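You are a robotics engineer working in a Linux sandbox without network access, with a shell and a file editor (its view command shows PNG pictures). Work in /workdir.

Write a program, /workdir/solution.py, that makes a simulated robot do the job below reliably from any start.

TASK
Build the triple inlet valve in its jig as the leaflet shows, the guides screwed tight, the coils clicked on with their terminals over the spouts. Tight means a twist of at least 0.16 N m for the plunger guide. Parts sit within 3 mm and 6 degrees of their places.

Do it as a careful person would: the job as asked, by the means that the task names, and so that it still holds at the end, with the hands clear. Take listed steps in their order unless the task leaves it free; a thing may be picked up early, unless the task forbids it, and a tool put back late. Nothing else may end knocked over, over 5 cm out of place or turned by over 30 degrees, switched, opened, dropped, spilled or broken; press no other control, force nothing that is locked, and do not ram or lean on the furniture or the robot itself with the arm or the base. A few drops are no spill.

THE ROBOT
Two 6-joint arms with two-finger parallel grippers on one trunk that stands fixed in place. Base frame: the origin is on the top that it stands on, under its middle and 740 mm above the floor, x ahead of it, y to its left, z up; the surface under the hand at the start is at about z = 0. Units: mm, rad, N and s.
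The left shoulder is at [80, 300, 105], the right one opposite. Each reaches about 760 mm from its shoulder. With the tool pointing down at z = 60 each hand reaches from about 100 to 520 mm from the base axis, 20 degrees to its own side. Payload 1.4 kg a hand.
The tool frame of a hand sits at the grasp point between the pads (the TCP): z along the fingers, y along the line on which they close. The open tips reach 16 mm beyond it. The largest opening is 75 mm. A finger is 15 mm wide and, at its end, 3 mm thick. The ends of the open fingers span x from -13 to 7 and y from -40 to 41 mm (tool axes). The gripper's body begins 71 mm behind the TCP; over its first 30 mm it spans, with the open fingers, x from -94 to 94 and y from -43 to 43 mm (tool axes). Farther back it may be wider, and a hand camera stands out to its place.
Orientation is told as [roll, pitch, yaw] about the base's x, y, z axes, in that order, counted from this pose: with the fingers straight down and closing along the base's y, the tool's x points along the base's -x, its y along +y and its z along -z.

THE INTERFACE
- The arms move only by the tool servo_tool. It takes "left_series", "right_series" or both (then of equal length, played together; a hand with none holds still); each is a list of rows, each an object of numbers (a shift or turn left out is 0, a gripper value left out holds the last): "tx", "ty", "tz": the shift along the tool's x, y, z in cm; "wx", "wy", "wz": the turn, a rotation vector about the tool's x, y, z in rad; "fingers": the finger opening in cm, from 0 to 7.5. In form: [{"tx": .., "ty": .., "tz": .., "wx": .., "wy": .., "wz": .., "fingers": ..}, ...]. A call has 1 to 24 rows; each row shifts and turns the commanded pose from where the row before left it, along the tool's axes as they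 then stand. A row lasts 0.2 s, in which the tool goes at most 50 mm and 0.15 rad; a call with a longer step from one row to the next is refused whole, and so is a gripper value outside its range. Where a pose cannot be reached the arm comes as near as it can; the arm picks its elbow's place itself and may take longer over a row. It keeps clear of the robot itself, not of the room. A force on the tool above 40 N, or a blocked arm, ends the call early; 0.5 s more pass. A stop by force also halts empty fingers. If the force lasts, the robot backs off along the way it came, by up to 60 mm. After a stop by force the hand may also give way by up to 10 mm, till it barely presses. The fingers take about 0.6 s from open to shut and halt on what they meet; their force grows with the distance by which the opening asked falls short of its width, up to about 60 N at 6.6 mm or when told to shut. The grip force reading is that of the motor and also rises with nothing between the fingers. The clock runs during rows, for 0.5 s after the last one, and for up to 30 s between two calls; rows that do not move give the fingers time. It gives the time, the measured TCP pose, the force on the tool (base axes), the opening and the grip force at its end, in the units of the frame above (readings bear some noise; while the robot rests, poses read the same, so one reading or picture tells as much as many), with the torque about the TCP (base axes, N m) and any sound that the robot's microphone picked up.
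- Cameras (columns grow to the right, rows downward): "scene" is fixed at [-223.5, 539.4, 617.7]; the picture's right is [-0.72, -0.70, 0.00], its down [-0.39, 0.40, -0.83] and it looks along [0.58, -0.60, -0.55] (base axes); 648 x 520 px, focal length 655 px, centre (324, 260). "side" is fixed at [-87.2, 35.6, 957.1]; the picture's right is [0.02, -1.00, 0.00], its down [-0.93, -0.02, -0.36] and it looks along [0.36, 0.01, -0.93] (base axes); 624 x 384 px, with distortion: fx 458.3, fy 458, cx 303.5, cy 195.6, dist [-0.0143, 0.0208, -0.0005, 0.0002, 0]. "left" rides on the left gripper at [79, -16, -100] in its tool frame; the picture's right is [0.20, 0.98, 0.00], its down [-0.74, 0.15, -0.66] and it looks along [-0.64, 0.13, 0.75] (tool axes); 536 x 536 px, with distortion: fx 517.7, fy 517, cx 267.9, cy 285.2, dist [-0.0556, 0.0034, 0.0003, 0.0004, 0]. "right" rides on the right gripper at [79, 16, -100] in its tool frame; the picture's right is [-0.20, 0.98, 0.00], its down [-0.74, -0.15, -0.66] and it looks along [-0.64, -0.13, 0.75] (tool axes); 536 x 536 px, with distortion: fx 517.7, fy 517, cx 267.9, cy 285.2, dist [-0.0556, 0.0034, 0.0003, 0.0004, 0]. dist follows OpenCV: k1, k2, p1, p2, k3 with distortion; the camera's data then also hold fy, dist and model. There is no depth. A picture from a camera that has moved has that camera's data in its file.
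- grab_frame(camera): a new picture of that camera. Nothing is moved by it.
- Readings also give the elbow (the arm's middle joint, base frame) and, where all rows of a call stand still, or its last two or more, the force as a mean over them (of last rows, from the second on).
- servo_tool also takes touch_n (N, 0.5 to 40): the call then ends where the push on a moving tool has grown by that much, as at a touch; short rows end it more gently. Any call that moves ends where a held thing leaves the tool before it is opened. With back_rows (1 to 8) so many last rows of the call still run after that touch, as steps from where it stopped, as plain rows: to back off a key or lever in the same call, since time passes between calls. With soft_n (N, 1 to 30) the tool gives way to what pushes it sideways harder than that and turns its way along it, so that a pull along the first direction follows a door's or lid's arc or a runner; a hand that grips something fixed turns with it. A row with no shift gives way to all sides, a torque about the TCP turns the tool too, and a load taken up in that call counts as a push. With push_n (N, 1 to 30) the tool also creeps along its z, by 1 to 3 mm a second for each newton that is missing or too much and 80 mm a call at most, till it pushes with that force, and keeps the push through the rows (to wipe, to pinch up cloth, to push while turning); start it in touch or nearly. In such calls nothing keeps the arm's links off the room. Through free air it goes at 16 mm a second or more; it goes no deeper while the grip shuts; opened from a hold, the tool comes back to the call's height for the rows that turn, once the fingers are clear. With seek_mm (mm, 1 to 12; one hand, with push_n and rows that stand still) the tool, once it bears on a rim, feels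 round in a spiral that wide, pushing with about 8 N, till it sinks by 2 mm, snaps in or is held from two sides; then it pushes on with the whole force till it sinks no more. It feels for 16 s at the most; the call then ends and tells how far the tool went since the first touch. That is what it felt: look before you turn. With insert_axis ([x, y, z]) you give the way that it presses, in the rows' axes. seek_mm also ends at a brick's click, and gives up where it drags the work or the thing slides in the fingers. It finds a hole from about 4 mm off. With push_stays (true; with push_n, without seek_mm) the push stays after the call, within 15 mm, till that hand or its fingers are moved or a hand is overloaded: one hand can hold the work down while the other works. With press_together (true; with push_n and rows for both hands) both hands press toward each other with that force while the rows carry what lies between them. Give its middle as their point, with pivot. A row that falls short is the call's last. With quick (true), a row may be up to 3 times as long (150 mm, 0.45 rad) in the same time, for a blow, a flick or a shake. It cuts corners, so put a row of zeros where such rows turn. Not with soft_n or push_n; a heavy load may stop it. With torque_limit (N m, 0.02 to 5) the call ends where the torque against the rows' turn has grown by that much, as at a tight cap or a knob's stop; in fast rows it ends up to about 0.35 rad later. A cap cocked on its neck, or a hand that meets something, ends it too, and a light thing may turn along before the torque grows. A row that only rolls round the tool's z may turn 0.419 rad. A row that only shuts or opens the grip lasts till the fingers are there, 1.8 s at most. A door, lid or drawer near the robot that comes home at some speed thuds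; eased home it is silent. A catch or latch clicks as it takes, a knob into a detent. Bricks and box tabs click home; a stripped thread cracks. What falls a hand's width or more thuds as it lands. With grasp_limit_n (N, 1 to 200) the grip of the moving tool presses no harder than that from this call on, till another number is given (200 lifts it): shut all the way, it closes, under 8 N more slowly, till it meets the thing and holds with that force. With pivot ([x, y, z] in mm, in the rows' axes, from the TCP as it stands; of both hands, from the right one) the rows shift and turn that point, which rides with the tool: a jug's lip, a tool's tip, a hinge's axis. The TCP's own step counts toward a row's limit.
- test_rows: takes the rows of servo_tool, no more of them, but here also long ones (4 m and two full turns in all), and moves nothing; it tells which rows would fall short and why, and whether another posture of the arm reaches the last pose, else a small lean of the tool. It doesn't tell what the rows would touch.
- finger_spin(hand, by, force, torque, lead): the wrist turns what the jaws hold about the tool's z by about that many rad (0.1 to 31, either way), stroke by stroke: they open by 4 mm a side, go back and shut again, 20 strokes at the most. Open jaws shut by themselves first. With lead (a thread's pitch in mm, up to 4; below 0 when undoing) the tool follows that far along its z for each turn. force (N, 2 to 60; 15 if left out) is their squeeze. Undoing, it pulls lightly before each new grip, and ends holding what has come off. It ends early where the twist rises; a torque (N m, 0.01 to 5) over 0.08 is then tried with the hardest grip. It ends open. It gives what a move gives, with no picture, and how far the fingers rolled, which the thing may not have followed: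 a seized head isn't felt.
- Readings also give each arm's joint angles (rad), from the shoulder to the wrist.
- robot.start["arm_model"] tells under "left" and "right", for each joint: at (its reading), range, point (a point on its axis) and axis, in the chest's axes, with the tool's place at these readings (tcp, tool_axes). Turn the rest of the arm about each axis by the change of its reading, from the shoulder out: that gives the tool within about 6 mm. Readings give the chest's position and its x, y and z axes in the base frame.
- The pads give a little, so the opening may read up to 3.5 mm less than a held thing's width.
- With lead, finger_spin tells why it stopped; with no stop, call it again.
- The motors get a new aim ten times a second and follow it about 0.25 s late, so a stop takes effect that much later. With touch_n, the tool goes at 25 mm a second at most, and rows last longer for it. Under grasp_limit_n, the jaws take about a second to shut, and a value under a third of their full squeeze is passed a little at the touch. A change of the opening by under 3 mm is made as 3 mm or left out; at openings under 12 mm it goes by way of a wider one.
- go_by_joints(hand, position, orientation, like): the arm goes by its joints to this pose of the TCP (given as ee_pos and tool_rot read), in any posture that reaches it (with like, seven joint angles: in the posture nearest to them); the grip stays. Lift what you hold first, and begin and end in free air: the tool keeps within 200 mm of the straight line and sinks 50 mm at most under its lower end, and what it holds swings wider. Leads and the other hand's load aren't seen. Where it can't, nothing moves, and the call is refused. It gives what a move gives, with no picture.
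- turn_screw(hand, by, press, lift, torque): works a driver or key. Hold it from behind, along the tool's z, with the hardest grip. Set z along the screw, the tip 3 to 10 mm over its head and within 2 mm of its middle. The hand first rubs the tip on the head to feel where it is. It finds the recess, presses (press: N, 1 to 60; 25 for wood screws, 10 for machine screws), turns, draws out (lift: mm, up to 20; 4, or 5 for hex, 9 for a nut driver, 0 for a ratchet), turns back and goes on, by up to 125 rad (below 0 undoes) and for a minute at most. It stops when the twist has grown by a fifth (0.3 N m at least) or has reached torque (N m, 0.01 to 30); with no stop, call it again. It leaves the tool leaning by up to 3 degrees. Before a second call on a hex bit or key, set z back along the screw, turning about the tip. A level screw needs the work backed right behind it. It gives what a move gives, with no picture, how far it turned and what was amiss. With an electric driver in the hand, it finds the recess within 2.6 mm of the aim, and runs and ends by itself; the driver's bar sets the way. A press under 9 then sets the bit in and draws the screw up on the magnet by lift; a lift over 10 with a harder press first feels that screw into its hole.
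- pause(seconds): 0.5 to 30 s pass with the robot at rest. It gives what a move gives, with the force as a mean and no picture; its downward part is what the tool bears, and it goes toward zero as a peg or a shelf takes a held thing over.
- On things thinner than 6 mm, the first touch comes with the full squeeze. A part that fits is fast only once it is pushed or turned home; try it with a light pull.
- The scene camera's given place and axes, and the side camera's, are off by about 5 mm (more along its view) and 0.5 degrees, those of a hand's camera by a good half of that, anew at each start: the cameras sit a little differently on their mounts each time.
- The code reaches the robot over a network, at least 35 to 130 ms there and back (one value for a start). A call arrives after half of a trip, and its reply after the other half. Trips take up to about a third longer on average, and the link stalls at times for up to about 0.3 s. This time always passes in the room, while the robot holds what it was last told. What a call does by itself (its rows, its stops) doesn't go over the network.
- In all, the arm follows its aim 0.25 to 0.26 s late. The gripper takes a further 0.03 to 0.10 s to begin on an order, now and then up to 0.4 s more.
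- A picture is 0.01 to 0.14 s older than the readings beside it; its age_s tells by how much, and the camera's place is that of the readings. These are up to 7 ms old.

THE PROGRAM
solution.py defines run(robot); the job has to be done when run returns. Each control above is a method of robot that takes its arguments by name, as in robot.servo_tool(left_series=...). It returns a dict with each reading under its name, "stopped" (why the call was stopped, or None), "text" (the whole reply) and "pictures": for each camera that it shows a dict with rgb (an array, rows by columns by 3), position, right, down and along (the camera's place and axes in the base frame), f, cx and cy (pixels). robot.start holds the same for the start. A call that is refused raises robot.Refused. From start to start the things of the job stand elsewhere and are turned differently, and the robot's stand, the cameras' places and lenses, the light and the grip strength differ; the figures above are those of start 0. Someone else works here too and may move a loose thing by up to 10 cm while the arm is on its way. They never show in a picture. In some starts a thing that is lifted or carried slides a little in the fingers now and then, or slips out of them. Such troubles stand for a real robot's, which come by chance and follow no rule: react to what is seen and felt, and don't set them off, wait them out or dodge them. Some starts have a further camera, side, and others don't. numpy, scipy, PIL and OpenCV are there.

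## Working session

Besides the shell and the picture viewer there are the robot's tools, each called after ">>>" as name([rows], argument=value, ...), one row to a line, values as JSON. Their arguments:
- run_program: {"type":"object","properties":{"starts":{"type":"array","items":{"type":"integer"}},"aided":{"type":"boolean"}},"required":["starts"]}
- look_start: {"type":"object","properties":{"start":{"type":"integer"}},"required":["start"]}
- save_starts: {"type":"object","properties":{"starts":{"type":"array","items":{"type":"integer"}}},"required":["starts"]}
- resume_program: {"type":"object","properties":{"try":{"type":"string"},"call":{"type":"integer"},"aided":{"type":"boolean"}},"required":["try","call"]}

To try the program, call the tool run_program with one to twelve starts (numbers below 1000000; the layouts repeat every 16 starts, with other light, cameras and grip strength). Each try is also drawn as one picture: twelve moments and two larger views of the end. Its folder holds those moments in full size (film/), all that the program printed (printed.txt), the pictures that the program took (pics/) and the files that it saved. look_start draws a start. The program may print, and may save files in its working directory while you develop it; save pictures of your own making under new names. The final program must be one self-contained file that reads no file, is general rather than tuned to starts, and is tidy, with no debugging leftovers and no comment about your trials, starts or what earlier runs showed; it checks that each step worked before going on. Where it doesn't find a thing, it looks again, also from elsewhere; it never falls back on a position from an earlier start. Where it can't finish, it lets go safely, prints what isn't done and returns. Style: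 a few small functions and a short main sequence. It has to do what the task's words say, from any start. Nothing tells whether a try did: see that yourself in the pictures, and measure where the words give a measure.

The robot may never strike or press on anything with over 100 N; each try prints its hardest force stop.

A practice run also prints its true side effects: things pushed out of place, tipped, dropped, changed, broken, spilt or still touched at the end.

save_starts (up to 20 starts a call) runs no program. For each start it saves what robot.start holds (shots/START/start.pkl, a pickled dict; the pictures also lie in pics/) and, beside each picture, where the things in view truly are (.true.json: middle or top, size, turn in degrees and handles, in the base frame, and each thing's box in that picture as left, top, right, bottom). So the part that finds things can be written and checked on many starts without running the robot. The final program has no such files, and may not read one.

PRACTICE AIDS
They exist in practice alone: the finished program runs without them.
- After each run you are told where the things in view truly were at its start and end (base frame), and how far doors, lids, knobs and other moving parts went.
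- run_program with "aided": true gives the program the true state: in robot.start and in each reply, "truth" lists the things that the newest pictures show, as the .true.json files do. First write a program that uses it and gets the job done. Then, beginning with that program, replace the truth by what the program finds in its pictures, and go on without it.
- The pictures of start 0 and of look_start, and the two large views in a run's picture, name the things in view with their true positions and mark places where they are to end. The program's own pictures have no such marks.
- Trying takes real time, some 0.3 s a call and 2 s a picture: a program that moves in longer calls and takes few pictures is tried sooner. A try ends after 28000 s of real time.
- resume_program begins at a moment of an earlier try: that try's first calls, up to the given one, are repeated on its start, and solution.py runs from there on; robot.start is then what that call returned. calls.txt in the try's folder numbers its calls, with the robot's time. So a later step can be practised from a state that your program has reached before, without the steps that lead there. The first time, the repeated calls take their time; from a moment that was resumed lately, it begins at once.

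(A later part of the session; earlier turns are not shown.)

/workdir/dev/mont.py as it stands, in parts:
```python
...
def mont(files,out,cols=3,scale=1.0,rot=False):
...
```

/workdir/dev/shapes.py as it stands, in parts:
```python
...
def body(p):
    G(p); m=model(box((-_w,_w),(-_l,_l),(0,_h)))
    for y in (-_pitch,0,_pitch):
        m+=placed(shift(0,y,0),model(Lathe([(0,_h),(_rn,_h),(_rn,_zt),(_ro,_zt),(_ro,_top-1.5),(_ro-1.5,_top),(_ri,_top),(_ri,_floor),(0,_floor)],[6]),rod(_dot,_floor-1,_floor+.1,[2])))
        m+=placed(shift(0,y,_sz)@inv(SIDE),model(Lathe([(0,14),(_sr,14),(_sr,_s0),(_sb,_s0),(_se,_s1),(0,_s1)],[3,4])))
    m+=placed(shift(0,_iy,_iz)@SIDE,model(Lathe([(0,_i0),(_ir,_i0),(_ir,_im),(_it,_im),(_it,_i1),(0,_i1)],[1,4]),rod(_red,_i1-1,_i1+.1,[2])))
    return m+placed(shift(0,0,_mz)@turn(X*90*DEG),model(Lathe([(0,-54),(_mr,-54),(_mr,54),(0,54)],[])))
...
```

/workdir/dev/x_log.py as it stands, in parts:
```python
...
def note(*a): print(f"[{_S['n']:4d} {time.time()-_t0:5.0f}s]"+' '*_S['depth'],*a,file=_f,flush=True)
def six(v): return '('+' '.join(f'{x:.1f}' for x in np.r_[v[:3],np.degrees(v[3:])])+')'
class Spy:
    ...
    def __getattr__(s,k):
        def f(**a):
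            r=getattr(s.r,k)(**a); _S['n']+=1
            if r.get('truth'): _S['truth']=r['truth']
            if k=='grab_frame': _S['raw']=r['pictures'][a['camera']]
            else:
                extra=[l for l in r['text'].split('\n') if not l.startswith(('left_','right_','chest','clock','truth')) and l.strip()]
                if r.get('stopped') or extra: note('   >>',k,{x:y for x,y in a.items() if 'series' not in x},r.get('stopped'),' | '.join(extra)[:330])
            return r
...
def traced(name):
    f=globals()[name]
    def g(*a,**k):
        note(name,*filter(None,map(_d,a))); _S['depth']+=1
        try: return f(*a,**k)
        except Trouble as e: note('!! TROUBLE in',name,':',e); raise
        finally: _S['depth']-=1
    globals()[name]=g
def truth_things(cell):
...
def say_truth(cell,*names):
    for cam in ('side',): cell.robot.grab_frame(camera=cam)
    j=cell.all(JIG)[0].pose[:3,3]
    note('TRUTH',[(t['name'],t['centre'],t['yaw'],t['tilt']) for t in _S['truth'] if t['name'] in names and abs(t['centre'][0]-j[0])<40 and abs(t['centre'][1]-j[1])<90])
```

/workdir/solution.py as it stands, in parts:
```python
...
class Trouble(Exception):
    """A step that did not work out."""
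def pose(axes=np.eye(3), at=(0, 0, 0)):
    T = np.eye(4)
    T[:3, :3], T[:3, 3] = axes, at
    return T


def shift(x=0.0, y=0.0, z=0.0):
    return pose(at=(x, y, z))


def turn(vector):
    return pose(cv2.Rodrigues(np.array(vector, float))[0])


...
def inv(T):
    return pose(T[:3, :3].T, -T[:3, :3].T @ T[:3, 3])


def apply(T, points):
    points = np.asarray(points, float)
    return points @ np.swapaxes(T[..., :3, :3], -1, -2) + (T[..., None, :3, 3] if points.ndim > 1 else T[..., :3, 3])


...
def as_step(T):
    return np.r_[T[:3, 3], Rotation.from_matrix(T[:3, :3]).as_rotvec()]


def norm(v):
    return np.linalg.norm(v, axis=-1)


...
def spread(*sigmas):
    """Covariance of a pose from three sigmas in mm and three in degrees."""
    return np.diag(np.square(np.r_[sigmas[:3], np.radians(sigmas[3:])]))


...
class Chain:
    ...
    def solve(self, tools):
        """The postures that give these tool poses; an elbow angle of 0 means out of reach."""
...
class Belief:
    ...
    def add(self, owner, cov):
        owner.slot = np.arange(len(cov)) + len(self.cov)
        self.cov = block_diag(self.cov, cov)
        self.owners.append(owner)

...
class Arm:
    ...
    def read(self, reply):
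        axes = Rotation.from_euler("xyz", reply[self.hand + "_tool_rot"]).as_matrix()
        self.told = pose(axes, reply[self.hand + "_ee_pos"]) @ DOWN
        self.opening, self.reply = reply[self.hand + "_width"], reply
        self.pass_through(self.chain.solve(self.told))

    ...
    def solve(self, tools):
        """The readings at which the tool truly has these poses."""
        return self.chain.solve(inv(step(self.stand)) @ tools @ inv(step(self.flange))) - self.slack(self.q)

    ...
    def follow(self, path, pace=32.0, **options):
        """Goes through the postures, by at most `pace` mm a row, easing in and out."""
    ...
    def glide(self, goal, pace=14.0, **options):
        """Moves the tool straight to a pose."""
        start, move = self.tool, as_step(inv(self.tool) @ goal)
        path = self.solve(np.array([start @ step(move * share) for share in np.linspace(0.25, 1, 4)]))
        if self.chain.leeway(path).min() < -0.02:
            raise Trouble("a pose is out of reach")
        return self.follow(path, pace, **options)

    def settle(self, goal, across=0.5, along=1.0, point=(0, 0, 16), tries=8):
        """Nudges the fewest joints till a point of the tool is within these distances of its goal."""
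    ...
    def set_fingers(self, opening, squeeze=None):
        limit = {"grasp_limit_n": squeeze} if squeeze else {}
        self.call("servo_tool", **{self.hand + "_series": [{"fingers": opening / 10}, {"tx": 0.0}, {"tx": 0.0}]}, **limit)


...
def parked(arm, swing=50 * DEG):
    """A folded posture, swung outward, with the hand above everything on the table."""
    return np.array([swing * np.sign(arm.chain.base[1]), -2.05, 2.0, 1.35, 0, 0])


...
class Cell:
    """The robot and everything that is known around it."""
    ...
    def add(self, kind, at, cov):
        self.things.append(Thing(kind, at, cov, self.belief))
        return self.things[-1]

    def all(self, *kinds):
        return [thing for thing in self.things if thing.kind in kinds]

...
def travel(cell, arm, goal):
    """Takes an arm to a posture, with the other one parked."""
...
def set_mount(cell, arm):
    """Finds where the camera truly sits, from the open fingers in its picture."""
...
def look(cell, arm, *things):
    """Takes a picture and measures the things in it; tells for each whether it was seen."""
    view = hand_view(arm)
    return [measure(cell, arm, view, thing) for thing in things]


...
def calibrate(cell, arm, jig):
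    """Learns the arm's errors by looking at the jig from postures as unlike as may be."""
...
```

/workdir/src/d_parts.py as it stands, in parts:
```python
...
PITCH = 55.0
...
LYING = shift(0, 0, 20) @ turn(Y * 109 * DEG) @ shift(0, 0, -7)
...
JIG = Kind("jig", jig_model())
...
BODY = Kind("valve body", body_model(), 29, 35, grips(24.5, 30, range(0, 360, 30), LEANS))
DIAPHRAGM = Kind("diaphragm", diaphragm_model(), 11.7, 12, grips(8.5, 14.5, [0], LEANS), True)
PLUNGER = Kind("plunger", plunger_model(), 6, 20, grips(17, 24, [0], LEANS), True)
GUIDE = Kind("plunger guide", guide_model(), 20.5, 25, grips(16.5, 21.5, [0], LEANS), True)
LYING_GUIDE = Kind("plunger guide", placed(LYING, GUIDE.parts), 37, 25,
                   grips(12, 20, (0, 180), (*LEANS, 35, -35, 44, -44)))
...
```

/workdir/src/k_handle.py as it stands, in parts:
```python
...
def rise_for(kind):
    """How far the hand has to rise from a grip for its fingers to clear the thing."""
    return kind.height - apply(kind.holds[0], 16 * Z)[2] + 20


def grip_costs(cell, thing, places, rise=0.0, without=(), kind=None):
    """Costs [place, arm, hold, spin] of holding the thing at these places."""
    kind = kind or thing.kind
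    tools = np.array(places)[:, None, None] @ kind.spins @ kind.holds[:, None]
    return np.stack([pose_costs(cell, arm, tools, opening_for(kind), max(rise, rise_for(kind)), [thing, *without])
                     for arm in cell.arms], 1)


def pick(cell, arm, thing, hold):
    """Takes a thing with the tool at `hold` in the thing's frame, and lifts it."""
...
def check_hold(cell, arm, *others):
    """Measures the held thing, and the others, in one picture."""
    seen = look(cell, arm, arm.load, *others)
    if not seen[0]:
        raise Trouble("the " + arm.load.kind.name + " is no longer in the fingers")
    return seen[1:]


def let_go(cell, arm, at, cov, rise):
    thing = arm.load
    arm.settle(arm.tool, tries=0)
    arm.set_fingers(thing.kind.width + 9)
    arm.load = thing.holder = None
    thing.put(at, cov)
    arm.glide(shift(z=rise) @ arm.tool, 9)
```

```bash
cd /workdir; head -c 14000 runs/008_start9/log.txt
```

```text
[   1     2s]    >> servo_tool {} None left joints allow a turn about the tool's z of: [2.094, -2.094]
[   1     2s]   fingers 75 -> 75.0 0.1
[   2     3s] mount True (-2.3 1.0 1.1 0.0 -0.0 0.2)
[   3     3s]    >> servo_tool {} None right joints allow a turn about the tool's z of: [2.094, -2.094]
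[   3     3s]   fingers 75 -> 75.0 0.0
[   4     4s] mount True (2.8 -2.1 -1.1 -0.0 0.3 0.0)
[   5     5s]    >> servo_tool {} None left joints allow a turn about the tool's z of: [2.094, -2.269]
[   6     7s]    >> servo_tool {} None right joints allow a turn about the tool's z of: [2.269, -2.094]
[   6     7s] calibrate left jig@[300.   0.  10.]
[   6     7s]  travel left [-0.89 -1.01  1.06  1.52  0.   -0.05]
[   7     9s]      >> servo_tool {} None left joints allow a turn about the tool's z of: [2.094, -2.094]
[   8    10s]    see jig ok s=0.79 d=67.2 m=3.7 (4.4 7.2 0.4 0.7 2.2 -2.2)
[   8    10s]    see rack ok s=0.93 d=6.7 m=0.9 (-4.5 -1.0 -0.1 0.0 0.0 -0.1)
[   8    10s]  travel left [-1.12 -1.25  1.48  1.28  0.26  1.82]
[   9    12s]      >> servo_tool {} None left joints allow a turn about the tool's z of: [0.175, -4.014]
[  10    13s]    see jig ok s=0.85 d=11.4 m=0.9 (1.7 -0.6 -0.3 -0.4 0.2 0.1)
[  10    13s]    see rack out of view
[  10    13s]  travel left [-0.58 -1.49  1.67  1.13 -0.44 -1.12]
[  11    15s]      >> servo_tool {} None left joints allow a turn about the tool's z of: [2.793, -1.396]
[  12    16s]      >> servo_tool {} None left joints allow a turn about the tool's z of: [3.316, -0.873]
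[  13    17s]    see jig ok s=0.77 d=7.7 m=1.2 (-0.9 -0.8 -0.2 0.1 0.3 0.1)
[  13    17s]    see rack out of view
[  13    17s]  travel left [-1.16 -1.56  1.73  1.07  0.4  -1.88]
[  14    18s]      >> servo_tool {} None left joints allow a turn about the tool's z of: [4.189, -0.175]
[  15    19s]    see jig ok s=0.75 d=4.4 m=0.2 (-0.1 0.2 -0.3 0.1 0.1 -0.0)
[  15    19s]    see rack out of view
[  15    19s]  travel left [-1.16 -1.85  2.16  0.7   0.37  2.  ]
[  16    21s]      >> servo_tool {} None left joints allow a turn about the tool's z of: [1.396, -2.793]
[  17    23s]      >> servo_tool {} None left joints allow a turn about the tool's z of: [0.0, -4.189]
[  18    24s]    see jig ok s=0.88 d=4.7 m=1.7 (0.2 1.0 -1.2 0.0 0.2 -0.0)
[  18    24s]    see rack ok s=0.85 d=2.3 m=1.4 (-0.5 0.8 -0.3 0.0 0.1 -0.1)
[  18    24s] [[-1.48  0.37  0.24 -1.98  0.67 -2.11]
 [ 0.    0.06 -0.05  0.36  0.43  0.  ]
 [-0.05 -0.02 -0.02 -0.02 -0.01 -0.01]
 [-4.11 -0.45 -1.14 -0.08 -1.02  1.28]
 [-1.1  -0.21 -0.65  0.09  0.02 -0.13]]
[  18    24s] calibrate right jig@[300.  -0.  10.]
[  18    24s]  travel right [ 0.89 -1.    1.04  1.52 -0.    0.05]
[  19    26s]      >> servo_tool {} None left joints allow a turn about the tool's z of: [1.745, -2.793]
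[  20    27s]      >> servo_tool {} None left joints allow a turn about the tool's z of: [2.269, -2.269]
[  21    29s]      >> servo_tool {} None right joints allow a turn about the tool's z of: [2.094, -2.094]
[  22    30s]    see jig ok s=0.77 d=67.1 m=0.9 (6.8 -2.7 1.2 -0.9 -0.1 1.1)
[  22    30s]    see rack out of view
[  22    30s]  travel right [ 1.12 -1.25  1.48  1.28 -0.26 -1.81]
[  23    32s]      >> servo_tool {} None right joints allow a turn about the tool's z of: [4.014, -0.175]
[  24    33s]    see jig ok s=0.87 d=11.8 m=1.2 (3.0 1.1 1.4 0.5 -0.6 -0.1)
[  24    33s]    see rack out of view
[  24    33s]  travel right [ 0.57 -1.48  1.67  1.13  0.44  1.11]
[  25    35s]      >> servo_tool {} None right joints allow a turn about the tool's z of: [1.396, -2.793]
[  26    36s]      >> servo_tool {} None right joints allow a turn about the tool's z of: [0.873, -3.316]
[  27    37s]    see jig ok s=0.76 d=7.9 m=1.3 (-1.1 0.2 -1.9 -0.3 0.2 -0.2)
[  27    37s]    see rack out of view
[  27    37s]  travel right [ 1.15 -1.57  1.75  1.07 -0.4   1.87]
[  28    38s]      >> servo_tool {} None right joints allow a turn about the tool's z of: [0.175, -4.189]
[  29    39s]    see jig ok s=0.72 d=4.5 m=0.4 (-0.9 0.5 -0.2 -0.0 0.1 0.0)
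[  29    39s]    see rack ok s=0.87 d=0.8 m=0.1 (-0.0 -0.1 0.0 -0.0 -0.0 -0.1)
[  29    39s]  travel right [ 1.17 -1.85  2.16  0.69 -0.38 -1.99]
[  30    41s]      >> servo_tool {} None right joints allow a turn about the tool's z of: [2.793, -1.396]
[  31    43s]      >> servo_tool {} None right joints allow a turn about the tool's z of: [4.189, 0.0]
[  32    44s]    see jig ok s=0.85 d=4.6 m=1.1 (0.4 -0.9 -0.3 -0.2 0.2 -0.0)
[  32    44s]    see rack out of view
[  32    44s] [[ 0.27  0.2   0.27 -0.61  1.43  0.51]
 [ 0.    0.06 -0.01  0.37  0.42 -0.  ]
 [ 0.04 -0.01 -0.   -0.02  0.03  0.02]
 [-2.17 -0.69 -1.8  -0.03 -0.83 -0.8 ]
 [-1.47  0.1  -0.33  0.06 -0.27  0.03]]
[  32    44s] PLAN valve body left 92 0.3939635108894518 0.18415526761754208 0.09308478086058267
[  32    44s] pick left valve body@[456. 186.  17.]
[  33    44s]     >> servo_tool {} None left joints allow a turn about the tool's z of: [2.269, -2.269]
[  33    44s]    fingers 44 -> 44.0 0.1
[  33    44s]  travel left [-0.25 -0.95  0.98  1.42  0.06 -0.39]
[  34    46s]      >> servo_tool {} None right joints allow a turn about the tool's z of: [3.316, -1.047]
[  35    48s]      >> servo_tool {} None right joints allow a turn about the tool's z of: [2.094, -2.269]
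[  36    49s]      >> servo_tool {} None left joints allow a turn about the tool's z of: [2.443, -1.571]
[  37    50s]    see valve bod ok s=0.58 d=35.1 m=9.7 (-0.4 3.3 -0.4 -0.6 -0.7 -0.4)
[  38    51s]     >> servo_tool {} None left joints allow a turn about the tool's z of: [2.443, -1.571]
[  38    51s]    glide [450. 186.  57.] err (-1.1 0.3 -3.8 0.0 0.6 0.1) F [4.7, -1.2, 1.5]
[  39    52s]    see valve bod ok s=0.57 d=3.2 m=4.9 (0.6 -0.1 -0.1 -0.3 -0.4 0.1)
[  40    53s]     >> servo_tool {} None left joints allow a turn about the tool's z of: [2.443, -1.571]
[  40    53s]    glide [450. 186.  41.] err (-0.0 -0.5 0.2 -0.2 0.3 0.0) F [2.1, 0.4, 0.3]
[  41    54s]    see valve bod ok s=0.54 d=2.8 m=3.5 (-0.4 -0.8 -0.0 -0.2 -0.2 -0.1)
[  41    54s]    settle (-0.5 0.1 0.2 -0.2 0.5 0.1) -> (-0.5 0.1 0.2 -0.2 0.5 0.1) 0
[  42    55s]     >> servo_tool {'grasp_limit_n': 35} None left joints allow a turn about the tool's z of: [2.443, -1.571]
[  42    55s]    fingers 0 -> 30.4 31.6
[  43    57s]     >> servo_tool {} None left joints allow a turn about the tool's z of: [2.443, -1.571]
[  43    57s]    glide [449. 186.  69.] err (-0.0 0.1 -5.4 0.2 0.6 -0.0) F [0.3, 0.8, -3.4]
[  44    58s]    see valve bod* ok s=0.50 d=5.9 m=8.9 (0.5 -0.7 1.9 -0.5 -0.4 -0.4)
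[  44    58s] travel left [-0.87 -1.08  1.15  1.38 -0.05  0.2 ]
[  45    60s]     >> servo_tool {} None left joints allow a turn about the tool's z of: [2.094, -2.094]
[  46    62s]     >> servo_tool {} None left joints allow a turn about the tool's z of: [1.92, -2.269]
[  47    62s]   see valve bod* ok s=0.50 d=0.8 m=0.6 (-0.1 0.2 0.2 0.1 0.0 -0.0)
[  47    63s]   see jig ok s=0.65 d=3.6 m=1.3 (-0.2 -0.7 0.2 -0.1 -0.1 0.1)
[  48    64s]    >> servo_tool {} None left joints allow a turn about the tool's z of: [1.92, -2.269]
[  48    64s]   glide [299.   2.  65.] err (-1.0 1.9 -1.1 0.3 0.2 -0.0) F [0.6, -0.4, -0.1]
[  49    65s]   see valve bod* ok s=0.51 d=0.7 m=0.3 (-0.1 0.1 0.1 0.0 0.0 -0.0)
[  49    65s]   see jig ok s=0.68 d=2.2 m=3.9 (-0.9 -0.5 -0.0 0.0 0.0 -0.1)
[  50    66s]    >> servo_tool {} None left joints allow a turn about the tool's z of: [1.92, -2.269]
[  51    67s]    >> servo_tool {} None left joints allow a turn about the tool's z of: [1.92, -2.269]
[  52    68s]    >> servo_tool {} None left joints allow a turn about the tool's z of: [1.92, -2.269]
[  53    69s]    >> servo_tool {} None left joints allow a turn about the tool's z of: [1.92, -2.269]
[  54    70s]    >> servo_tool {} None left joints allow a turn about the tool's z of: [1.92, -2.269]
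[  55    71s]    >> servo_tool {} None left joints allow a turn about the tool's z of: [1.92, -2.269]
[  55    71s]   settle (-0.3 2.7 1.5 0.3 0.2 0.1) -> (0.1 -0.3 -0.5 -0.4 0.6 0.0) 6
[  56    72s]   see valve bod* ok s=0.52 d=0.7 m=0.3 (-0.1 0.1 0.1 0.0 -0.0 -0.0)
[  56    72s]   see jig ok s=0.65 d=2.5 m=1.2 (0.4 -0.2 -0.1 -0.0 -0.0 0.2)
[  56    72s]   settle (-0.2 -0.1 -0.4 -0.3 0.6 -0.1) -> (-0.2 -0.1 -0.4 -0.3 0.6 -0.1) 0
[  57    73s]    >> servo_tool {} None left joints allow a turn about the tool's z of: [1.92, -2.269]
[  57    73s]   glide [299.   2.  57.] err (0.4 1.6 -0.4 -0.0 0.3 0.1) F [-0.5, 0.7, 0.6]
[  57    73s]    height [0.26 1.61 8.58]
[  58    74s]    >> servo_tool {} None left joints allow a turn about the tool's z of: [1.92, -2.269]
[  58    74s]   glide [299.   2.  51.] err (-0.1 -0.7 1.3 -0.4 -0.0 -0.0) F [1.0, -0.8, 3.4]
[  58    74s]    height [-0.05 -0.93  4.33]
[  59    76s]    >> servo_tool {} None left joints allow a turn about the tool's z of: [1.92, -2.269]
[  59    76s]   glide [299.   2.  46.] err (-0.2 0.0 0.8 -0.1 0.0 -0.0) F [-0.3, -0.5, 2.3]
[  59    76s]    height [-0.22 -0.06 -0.71]
[  60    76s]   see valve bod* ok s=0.46 d=0.6 m=4.1 (-0.2 0.2 0.3 -0.1 0.0 -0.2)
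[  60    77s]   see jig ok s=0.72 d=2.7 m=1.7 (-0.4 -0.1 -0.1 0.0 0.2 -0.2)
[  60    77s] let_go left 35
[  60    77s]    settle (0.0 0.0 0.0 0.0 0.0 0.0) -> (0.0 0.0 0.0 0.0 0.0 0.0) 0
[  61    77s]     >> servo_tool {} None left joints allow a turn about the tool's z of: [1.92, -2.269]
[  61    77s]    fingers 38 -> 38.3 0.1
[  62    78s]     >> servo_tool {} None left joints allow a turn about the tool's z of: [1.92, -2.269]
[  62    78s]    glide [299.   2.  82.] err (0.3 -0.1 -1.3 -0.0 -0.0 0.1) F [0.6, -1.2, -1.4]
[  63    79s]   see jig ok s=0.72 d=2.6 m=1.2 (-0.2 -0.2 0.4 -0.1 0.0 0.1)
[  63    79s]   see valve bod ok s=0.53 d=3.6 m=4.0 (-0.5 0.4 -0.3 -0.4 -0.4 -0.2)
[  64    80s] TRUTH [('valve body', [303.0, 0.0, 25.0], -90.0, 0)]
[  64    80s] PLAN diaphragm right 0 1.0004474147242886 1.0000488666696408 0.00039854805464778953
[  64    80s] pick right diaphragm@[199.  27.  10.]
[  65    81s]     >> servo_tool {} None right joints allow a turn about the tool's z of: [2.269, -2.269]
[  65    81s]    fingers 26.7 -> 26.3 0.1
[  65    81s]  travel right [ 1.15 -1.04  1.18  1.44 -0.01  0.02]
[  66    82s]      >> servo_tool {} None left joints allow a turn about the tool's z of: [2.269, -2.269]
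[  67    84s]      >> servo_tool {} None right joints allow a turn about the tool's z of: [2.094, -2.269]
[  68    85s]      >> servo_tool {} None right joints allow a turn about the tool's z of: [2.094, -2.094]
[  69    86s]    see diaphragm ok s=0.78 d=25.6 m=1.4 (-6.0 -2.6 1.5 0.1 -0.0 0.0)
[  70    87s]     >> servo_tool {} None right joints allow a turn about the tool's z of: [2.094, -2.094]
[  70    87s]    glide [193.  28.  41.] err (-0.2 0.0 -0.5 0.1 -0.2 0.2) F [-0.1, 0.6, 2.1]
[  71    88s]    see diaphragm ok s=0.74 d=2.6 m=1.1 (-0.3 -1.1 1.1 0.1 0.0 0.0)
[  72    88s]     >> servo_tool {} None right joints allow a turn about the tool's z of: [2.094, -2.094]
[  72    88s]    glide [193.  27.  25.] err (-0.5 0.0 -1.1 -0.1 0.0 0.1) F [0.1, -0.1, 0.6]
[  73    89s]    see diaphragm ok s=0.72 d=2.6 m=3.2 (0.7 -0.5 0.5 0.1 -0.1 -0.0)
[  74    90s]     >> servo_tool {} None right joints allow a turn about the tool's z of: [2.094, -2.094]
[  75    90s]     >> servo_tool {} None right joints allow a turn about the tool's z of: [2.094, -2.094]
[  76    90s]     >> servo_tool {} None right joints allow a turn about the tool's z of: [2.094, -2.094]
[  77    91s]     >> servo_tool {} None right joints allow a turn about the tool's z of: [2.094, -2.094]
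[  78    92s]     >> servo_tool {} None right joints allow a turn about the tool's z of: [2.094, -2.094]
[  79    92s]     >> servo_tool {} None right joints allow a turn about the tool's z of: [2.094, -2.094]
[  80    93s]     >> servo_tool {} None right joints allow a turn about the tool's z of: [2.094, -2.094]
[  80    93s]    settle (-1.1 0.6 -1.2 -0.1 0.1 0.1) -> (-0.3 -0.5 -0.5 0.1 -0.6 0.2) 7
[  81    94s]     >> servo_tool {'grasp_limit_n': 12} None right joints allow a turn about the tool's z of: [2.094, -2.094]
[  81    94s]    fingers 0 -> 6.2 14.2
[  81    94s]  !! TROUBLE in pick : the fingers did not close on the diaphragm
[  81    94s] Traceback (most recent call last):
  File "solution.py", line 1071, in run
    arm,_=go(cell,d,seat,7,[jig,body]); let_go(cell,arm,seat(),spread(1,1,1,1,1,1),30); look(cell,arm,jig,body,d); say_truth(cell,'diaphragm'); d.done=True
          ~~^^^^^^^^^^^^^^^^^^^^^^^^^^
  File "solution.py", line 1051, in go
    pick(cell,arm,thing,kind.spins[a[i,h].argmin()]@kind.holds[h]); spin=kind.spins[b[i,h].argmin()]
    ~~~~^^^^^^^^^^^^^^^^^^^^^^^^^^^^^^^^^^^^^^^^^^^^^^^^^^^^^^^^^^
  File "solution.py", line 1021, in g
    try: return f(*a,**k)
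                ~^^^^^^^^
  File "solution.py", line 940, in pick
    raise Trouble("the fingers did not close on the " + kind.name)
<run_path>.Trouble: the fingers did not close on the diaphragm
```

```bash
cd /workdir; sed -i "s/and l.strip()\]/and l.strip() and 'joints allow' not in l]/" dev/x_log.py
cat > dev/ov.py <<'EOF'
import sys,cv2,numpy as np,glob
sys.path.insert(0,'/workdir/dev'); from mont import mont
d=glob.glob(f'/workdir/runs/{sys.argv[1]}*')[0]; crop=int(sys.argv[2]); ims=[]
for n in sys.argv[3:]:
    im=cv2.imread(f'{d}/o/{int(n):04d}.jpg')
    if crop: im=im[400-crop//2:400+crop//2,402-crop//2:402+crop//2]
    im=cv2.resize(im,(480,480),interpolation=cv2.INTER_AREA); cv2.putText(im,n,(4,16),0,.6,(0,255,255),2); ims.append(im)
mont(ims,'/workdir/dev/m.png',min(4,len(ims)) if len(ims)!=6 else 3)
EOF
python3 dev/ov.py 008_start9 0 8 18 37 44 56 63 69 73
```

```text
(no output)
```

View /workdir/dev/m.png

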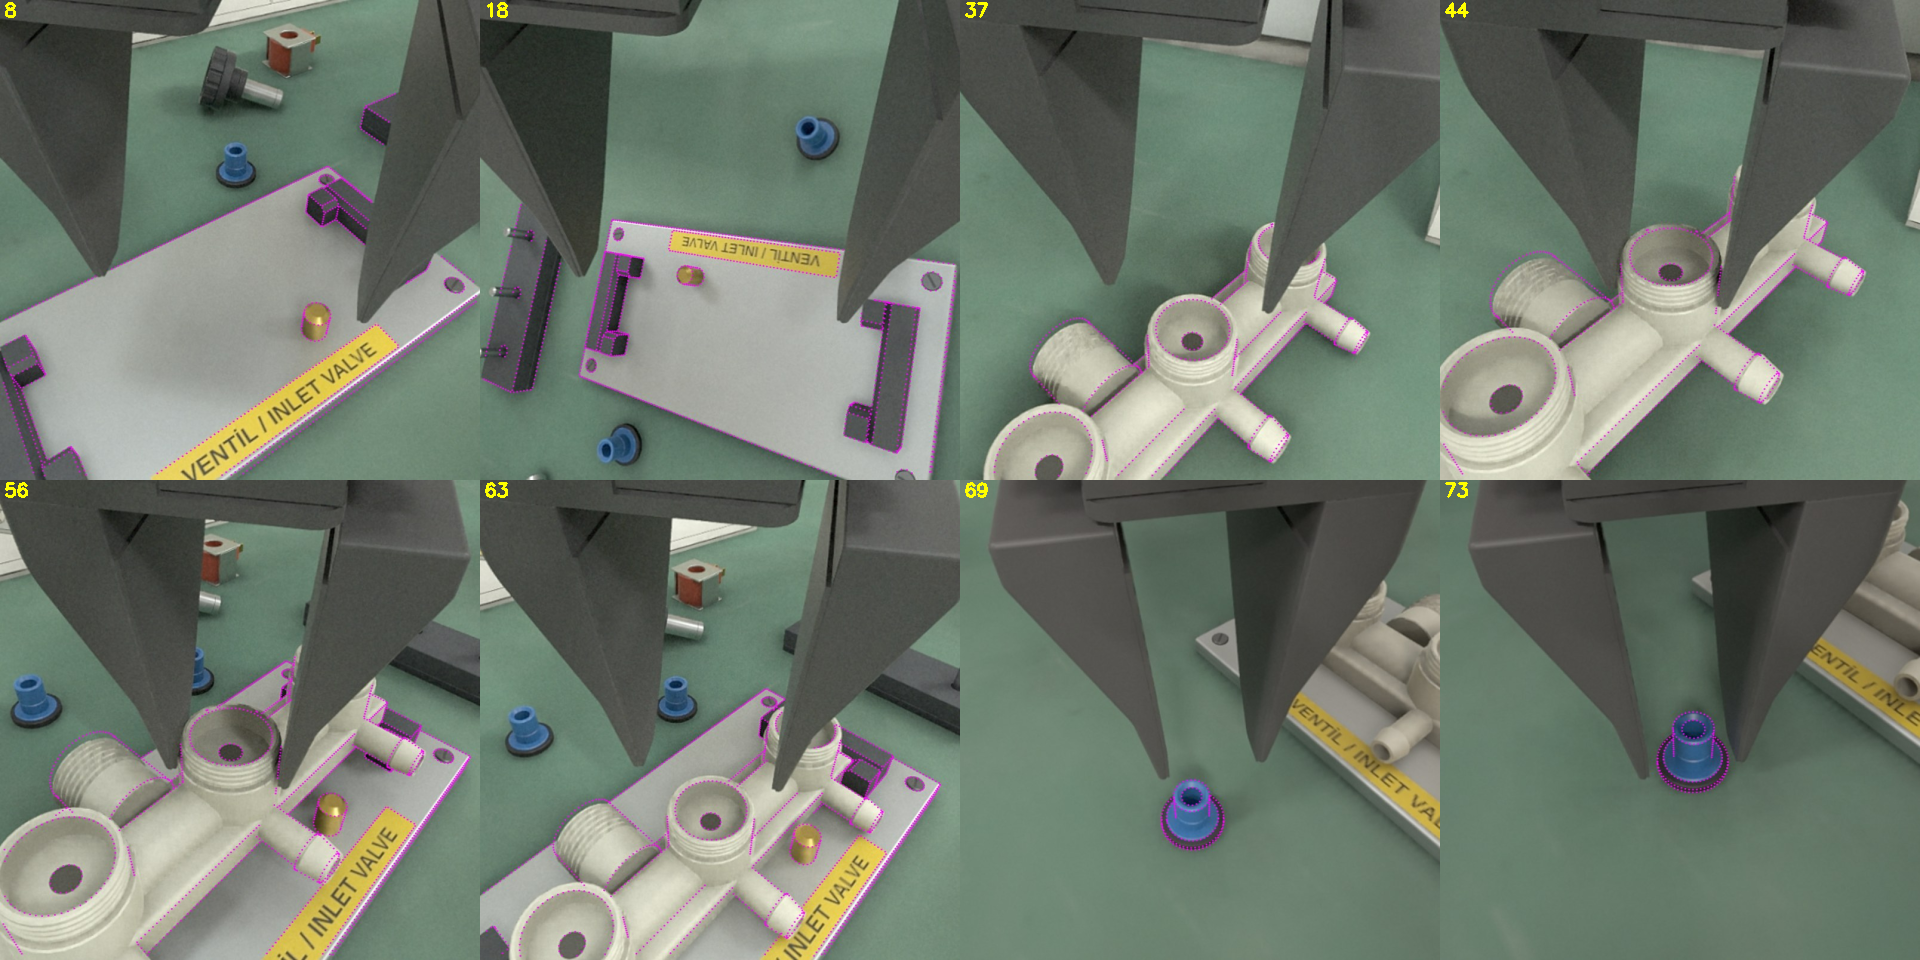

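```bash
cd /workdir; ls runs/008_start9 runs/008_start9/film runs/008_start9/pics | head -60; tail -5 runs/008_start9/calls.txt
```

```text
runs/008_start9:
calls.txt
film
film.png
log.txt
o
pics
printed.txt
solution.py

runs/008_start9/film:
00_0s.png
01_17s.png
02_28s.png
03_39s.png
04_57s.png
05_68s.png
06_85s.png
07_100s.png
08_112s.png
09_125s.png
10_144s.png
11_159s.png

runs/008_start9/pics:
000_left.json
000_left.png
000_right.json
000_right.png
000_scene.json
000_scene.png
000_side.json
000_side.png
002_left.json
002_left.png
004_right.json
004_right.png
010_left.json
010_left.png
013_left.json
013_left.png
017_left.json
017_left.png
020_left.json
020_left.png
024_left.json
024_left.png
030_right.json
030_right.png
033_right.json
033_right.png
037_right.json
037_right.png
040_right.json
040_right.png
044_right.json
044_right.png
051_left.json
051_left.png
054_left.json
77 152.3 s servo_tool
78 153.5 s servo_tool
79 154.7 s servo_tool
80 155.8 s servo_tool
81 158.5 s servo_tool
```

View /workdir/runs/008_start9/film.png

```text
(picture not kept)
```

```bash
cd /workdir; sed -i 's/diaphragm_model(), 11.7, 12,/diaphragm_model(), 11.7, 3,/' src/d_parts.py
cat >> src/k_handle.py <<'EOF'
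def free_spots(cell, thing, count):
    """Some places on the table that lie well within reach and away from everything else."""
    spots = np.c_[cell.dice.uniform((110, -430), (430, 430), (600, 2)), np.full(600, 5.0)]
    reaches = np.array([norm(spots[:, :2] - arm.chain.base[:2]) for arm in cell.arms]).min(0)
    room = np.min([(apply(inv(t.world), spots) @ t.kind.planes[:, :3].T + t.kind.planes[:, 3]).max(1)
                   for t in cell.things if t is not thing] + [norm(spots) - 110], 0) - thing.kind.size
    good = np.argsort((50 - room).clip(0) + (abs(reaches - 300) - 90).clip(0), kind="stable")[:count]
    return [shift(*spot[:2]) for spot in spots[good[room[good] > 15]]]


def around(spots, count):
    return [spot @ turn(Z * yaw) for spot in spots for yaw in np.arange(count) * 2 * np.pi / count]


def best(costs):
    return np.unravel_index(np.argmin(costs), costs.shape)


def fetch(cell, thing, places, there):
    """Picks a thing up for one of the places, whose grip costs are `there`; returns arm, place and spin.

    Where no grip suits both ends, the thing is first moved to a spot from which one does."""
    kind = thing.kind
    for _ in range(4):
        inspect(cell, thing)
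        here = grip_costs(cell, thing, [thing.pose])
        goals, ends, costs = places, there, here.min(-1) + there.min(-1)
        if costs.min() > there.min() + here.min() + 7 or np.isinf(costs.min()):
            spots = around(free_spots(cell, thing, 10), 1 if kind.is_round else 8)
            via = grip_costs(cell, thing, spots)
            onward = (via.min(-1) + there.min((0, -1))).min((1, 2), keepdims=True)
            relay = here.min(-1) + via.min(-1) + onward.clip(max=200) + 5
            if relay.min() < costs.min():
                goals, ends, costs = spots, via, relay
        if np.isinf(costs.min()):
            raise Trouble("the " + kind.name + " cannot be gripped where it is")
        place, side, hold = best(costs)
        arm, spin = cell.arms[side], kind.spins[ends[place, side, hold].argmin()]
        pick(cell, arm, thing, kind.spins[here[0, side, hold].argmin()] @ kind.holds[hold])
        if goals is places:
            return arm, place, spin
        set_down(cell, arm, goals[place] @ spin)
    raise Trouble("the " + kind.name + " cannot be brought to its place")


def set_down(cell, arm, place, kind=None, rests=None):
    """Puts the held thing on the table; it may come to rest otherwise than it is let go."""
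    thing, rise = arm.load, rise_for(kind or arm.load.kind)
    travel(cell, arm, arm.solve(shift(z=rise) @ place @ inv(thing.pose)))
    check_hold(cell, arm, *cell.all(JIG))
    arm.glide(shift(z=8) @ place @ inv(thing.pose))
    arm.glide(shift(z=-0.5) @ place @ inv(thing.pose), 4)
    let_go(cell, arm, place if rests is None else rests, spread(4, 4, 0.2, 0.2, 0.2, 4), rise, kind)


def inspect(cell, thing):
    pass


EOF
python3 - <<'EOF'
s=open('/workdir/src/k_handle.py').read()
s=s.replace('''def let_go(cell, arm, at, cov, rise):
    thing = arm.load
    arm.settle(arm.tool, tries=0)
    arm.set_fingers(thing.kind.width + 9)
    arm.load = thing.holder = None
''','''def let_go(cell, arm, at, cov, rise, kind=None):
    thing = arm.load
    arm.set_fingers(thing.kind.width + 9)
    arm.load, thing.holder, thing.kind = None, None, kind or thing.kind
''')
open('/workdir/src/k_handle.py','w').write(s)
EOF
cat > src/l_task.py <<'EOF'
# ---------------------------------------------------------------- the steps of the job

def stand_up(cell, guide, seat):
    """Takes a lying guide by its nut with a leaning hand and sets it down so that it drops upright."""
    spots = free_spots(cell, guide, 8)
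    onward = grip_costs(cell, guide, spots, kind=GUIDE).min(-1) + grip_costs(cell, guide, [seat], 55, cell.all(BODY), GUIDE).min(-1)
    stands, tilts = around(spots, 8), np.radians([14, 24])
    places = [stand @ shift(z=18.55 * np.sin(tilt) + 1) @ turn(Y * tilt) @ inv(LYING) for stand in stands for tilt in tilts]
    extra = np.add.outer(np.repeat(onward.min((1, 2)), 8), 8 * tilts).reshape(-1, 1, 1, 1)
    arm, place, _ = fetch(cell, guide, places, grip_costs(cell, guide, places, 55) + extra)
    set_down(cell, arm, places[place], GUIDE, stands[place // len(tilts)])


EOF
cat >> dev/x_log.py <<'EOF'
import io,base64,zlib
_names={id(v):k for k,v in list(globals().items()) if isinstance(v,(Kind,type)) and (isinstance(v,Kind) or k in('Cell','Arm','Thing','Belief','Chain'))}
class _P(pickle.Pickler):
    def persistent_id(s,o): return 'robot' if isinstance(o,Spy) else _names.get(id(o))
def checkpoint(cell,tag):
    for t in cell.things: t.fit=None
    for a in cell.arms: a.reply={k:v for k,v in a.reply.items() if k!='pictures'}
    _P(open(f'state_{_S["n"]}.pkl','wb')).dump(cell); note('CHECKPOINT',tag)
def restore(robot,text,n):
    spy=Spy(robot); _S['n']=n
    class U(pickle.Unpickler):
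        def persistent_load(s,k): return spy if k=='robot' else globals()[k]
    return U(io.BytesIO(zlib.decompress(base64.b64decode(text)))).load()
EOF
cat > build.py <<'EOF'
import sys,glob,base64,zlib
mods=sorted(glob.glob('/workdir/src/[a-z]_*.py'))
s=''.join(open(f).read() for f in mods)
res='RESUME=None\n'
for t in sys.argv[1:]:
    if '@' in t:
        r,n=t.split('@'); d=glob.glob(f'/workdir/runs/{r}*')[0]
        res=f"RESUME=({base64.b64encode(zlib.compress(open(f'{d}/state_{n}.pkl','rb').read()))!r},{n})\n"
    else: s+='\n\n'+open(f'/workdir/dev/{t}.py').read()
if sys.argv[1:]: s+='\n'+res
open('/workdir/solution.py','w').write(s.rstrip('\n')+'\n')
compile(s,'solution.py','exec'); print(len(s.split('\n')),'lines')
EOF
cat > dev/x_mech.py <<'EOF'
for n in ('travel','pick','calibrate','let_go','fetch','set_down','stand_up'): traced(n)
def go(cell,thing,seat,entry,supports,depth=1.5):
    arm,_,spin=fetch(cell,thing,[seat()],grip_costs(cell,thing,[seat()],entry+14,supports))
    goal=lambda z: shift(z=z)@seat()@spin@inv(thing.pose)
    travel(cell,arm,arm.solve(goal(entry+14))); check_hold(cell,arm,*supports)
    arm.glide(goal(entry+5)); check_hold(cell,arm,*supports)
    arm.settle(goal(entry+2.5),.4,point=thing.pose[:3,3]); check_hold(cell,arm,*supports)
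    arm.settle(goal(entry+2.5),.4,point=thing.pose[:3,3]); checkpoint(cell,'above '+thing.kind.name)
    for z in np.r_[np.arange(entry-3,-depth,-6),-depth]:
        arm.glide(goal(z),4); note('   height',(thing.world-seat())[:3,3])
    look(cell,arm,thing,*supports)
    return arm,spin
def run(robot):
  try:
    if RESUME: cell=restore(robot,*RESUME)
    else:
        cell=Cell(Spy(robot)); truth_things(cell)
        for arm in cell.arms: m=arm.mount; note('mount',set_mount(cell,arm),six(as_step(inv(m)@arm.mount)))
        for arm in cell.arms: arm.follow([parked(arm)])
        for arm in cell.arms: calibrate(cell,arm,cell.all(JIG)[0])
    jig=cell.all(JIG)[0]; body=cell.all(BODY)[0]
    if not body.done:
        arm,_=go(cell,body,lambda:jig.pose@shift(z=8),12,[jig]); let_go(cell,arm,jig.pose@shift(z=8),spread(1,1,.3,.3,.3,.5),35); look(cell,arm,jig,body); say_truth(cell,'valve body'); body.done=True
    for k,d in enumerate(cell.all(DIAPHRAGM)):
        if d.done: continue
        checkpoint(cell,'dia')
        seat=lambda:body.pose@shift(0,PITCH*(k-1),27)
        arm,_=go(cell,d,seat,7,[jig,body]); let_go(cell,arm,seat(),spread(1,1,1,1,1,1),30); look(cell,arm,jig,body,d); say_truth(cell,'diaphragm'); d.done=True
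    for p,d in zip(cell.all(PLUNGER),cell.all(DIAPHRAGM)):
        if p.done: continue
        checkpoint(cell,'plunger')
        seat=lambda:d.pose@shift(z=8)
        arm,_=go(cell,p,seat,11,[jig,body,d],3); let_go(cell,arm,p.world,spread(1,1,2,3,3,1),30); look(cell,arm,jig,body,d,p); say_truth(cell,'plunger'); p.done=True
    for k,g in enumerate(cell.all(LYING_GUIDE,GUIDE)):
        checkpoint(cell,'guide')
        seat=lambda:body.pose@shift(0,PITCH*(k-1),25)
        if g.kind is LYING_GUIDE: stand_up(cell,g,seat())
  except Exception: note(traceback.format_exc())
  checkpoint(cell,'end')
EOF
python3 build.py x_log x_mech
```

```text
1169 lines
```

>>> run_program(starts=[9], aided=true)

```text
start 9: the program ran to its end; ended at 152 s after 76 calls; force stops 0; side effects: wj diaphragm0 is still touched; picture: runs/009_start9/film.png
truly, at the start (base frame, mm): valve body middle [456.0, 186.0, 17.0], turned -20.0 degrees; diaphragm middle [199.0, 27.0, 10.0], turned -116.0 degrees; plunger middle [275.0, -165.0, 20.0], turned -90.0 degrees; diaphragm middle [383.0, -58.0, 10.0], turned 122.0 degrees; plunger middle [315.0, -165.0, 20.0], turned -90.0 degrees; diaphragm middle [418.0, 9.0, 10.0], turned -103.0 degrees; plunger middle [355.0, -165.0, 20.0], turned -90.0 degrees; plunger guide middle [262.0, -380.0, 14.0], turned -96.0 degrees; coil middle [76.0, -64.0, 12.0], turned -6.0 degrees; plunger guide middle [439.0, -102.0, 14.0], turned -127.0 degrees; coil middle [179.0, -197.0, 12.0], turned 88.0 degrees; plunger guide middle [377.0, -281.0, 14.0], turned 129.0 degrees; coil middle [465.0, -164.0, 12.0], turned 1.0 degrees; leaflet middle [646.0, -111.0, 133.0], turned -97.0 degrees
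truly, at the end (base frame, mm): valve body middle [303.0, 0.0, 25.0], turned -90.0 degrees; diaphragm middle [199.0, 28.0, 38.0], turned -116.0 degrees; plunger middle [275.0, -165.0, 20.0], turned -90.0 degrees; diaphragm middle [383.0, -58.0, 10.0], turned 122.0 degrees; diaphragm middle [418.0, 9.0, 10.0], turned -103.0 degrees; plunger middle [355.0, -165.0, 20.0], turned -90.0 degrees; plunger guide middle [262.0, -380.0, 14.0], turned -96.0 degrees; coil middle [76.0, -64.0, 12.0], turned -6.0 degrees; plunger guide middle [439.0, -102.0, 14.0], turned -127.0 degrees; coil middle [179.0, -197.0, 12.0], turned 88.0 degrees; plunger guide middle [377.0, -281.0, 14.0], turned 129.0 degrees; coil middle [465.0, -164.0, 12.0], turned 1.0 degrees
```

```bash
cd /workdir; awk '/CHECKPOINT dia/{f=1} f' runs/009_start9/log.txt | head -c 12000
```

```text
[  63    80s] CHECKPOINT dia
[  63    80s] fetch diaphragm@[199.  27.  10.]
[  63    80s]  pick right diaphragm@[199.  27.  10.]
[  64    80s]     fingers 26.7 -> 26.3 0.0
[  64    80s]   travel right [ 1.15 -1.04  1.18  1.44 -0.01  0.02]
[  68    86s]     see diaphragm ok s=0.77 d=25.5 m=1.1 (-4.4 -3.4 1.3 0.1 -0.1 0.0)
[  69    86s]     glide [194.  27.  41.] err (-0.9 -0.0 -1.9 -0.1 0.3 0.1) F [2.5, 3.9, 0.1]
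[  70    87s]     see diaphragm ok s=0.74 d=2.8 m=3.5 (-1.1 -0.0 1.2 0.2 0.0 0.0)
[  71    88s]     glide [193.  27.  25.] err (0.1 0.6 0.3 0.0 0.0 0.1) F [-0.3, 0.1, 1.6]
[  72    89s]     see diaphragm ok s=0.74 d=2.5 m=1.0 (-0.3 -0.5 0.2 0.1 -0.0 0.0)
[  73    89s]     settle (0.5 0.9 0.3 -0.1 0.1 0.0) -> (-0.2 -0.6 0.2 -0.3 0.2 0.0) 1
[  74    91s]     fingers 0 -> 7.2 7.3
[  75    92s]     glide [193.  26.  55.] err (-0.4 0.6 -0.9 -0.3 0.2 0.1) F [0.8, 0.1, -1.3]
[  76    93s]     see diaphragm* NO s=0.25 d=2.6 m=0.6 (0.1 0.9 -0.6 0.8 0.1 0.0)
[  76    93s]   !! TROUBLE in pick : the diaphragm is no longer in the fingers
[  76    93s]  !! TROUBLE in fetch : the diaphragm is no longer in the fingers
[  76    93s] Traceback (most recent call last):
  File "solution.py", line 1155, in run
    arm,_=go(cell,d,seat,7,[jig,body]); let_go(cell,arm,seat(),spread(1,1,1,1,1,1),30); look(cell,arm,jig,body,d); say_truth(cell,'diaphragm'); d.done=True
          ~~^^^^^^^^^^^^^^^^^^^^^^^^^^
  File "solution.py", line 1130, in go
    arm,_,spin=fetch(cell,thing,[seat()],grip_costs(cell,thing,[seat()],entry+14,supports))
               ~~~~~^^^^^^^^^^^^^^^^^^^^^^^^^^^^^^^^^^^^^^^^^^^^^^^^^^^^^^^^^^^^^^^^^^^^^^^
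  File "solution.py", line 1092, in g
    try: return f(*a,**k)
                ~^^^^^^^^
  File "solution.py", line 1002, in fetch
    pick(cell, arm, thing, kind.spins[here[0, side, hold].argmin()] @ kind.holds[hold])
    ~~~~^^^^^^^^^^^^^^^^^^^^^^^^^^^^^^^^^^^^^^^^^^^^^^^^^^^^^^^^^^^^^^^^^^^^^^^^^^^^^^^
  File "solution.py", line 1092, in g
    try: return f(*a,**k)
                ~^^^^^^^^
  File "solution.py", line 945, in pick
    check_hold(cell, arm)
    ~~~~~~~~~~^^^^^^^^^^^
  File "solution.py", line 952, in check_hold
    raise Trouble("the " + arm.load.kind.name + " is no longer in the fingers")
<run_path>.Trouble: the diaphragm is no longer in the fingers

[  76    93s] CHECKPOINT end
```

```bash
cd /workdir; python3 dev/ov.py 009_start9 300 72 76; python3 - <<'EOF'
import cv2,glob
f=sorted(glob.glob('/workdir/runs/009_start9/pics/*right.png'))[-2:]
import sys; sys.path.insert(0,'/workdir/dev'); from mont import mont
mont([cv2.imread(x)[150:330,180:360][::-1,::-1] for x in f],'/workdir/dev/m.png',2,4)
EOF
```

```text
(no output)
```

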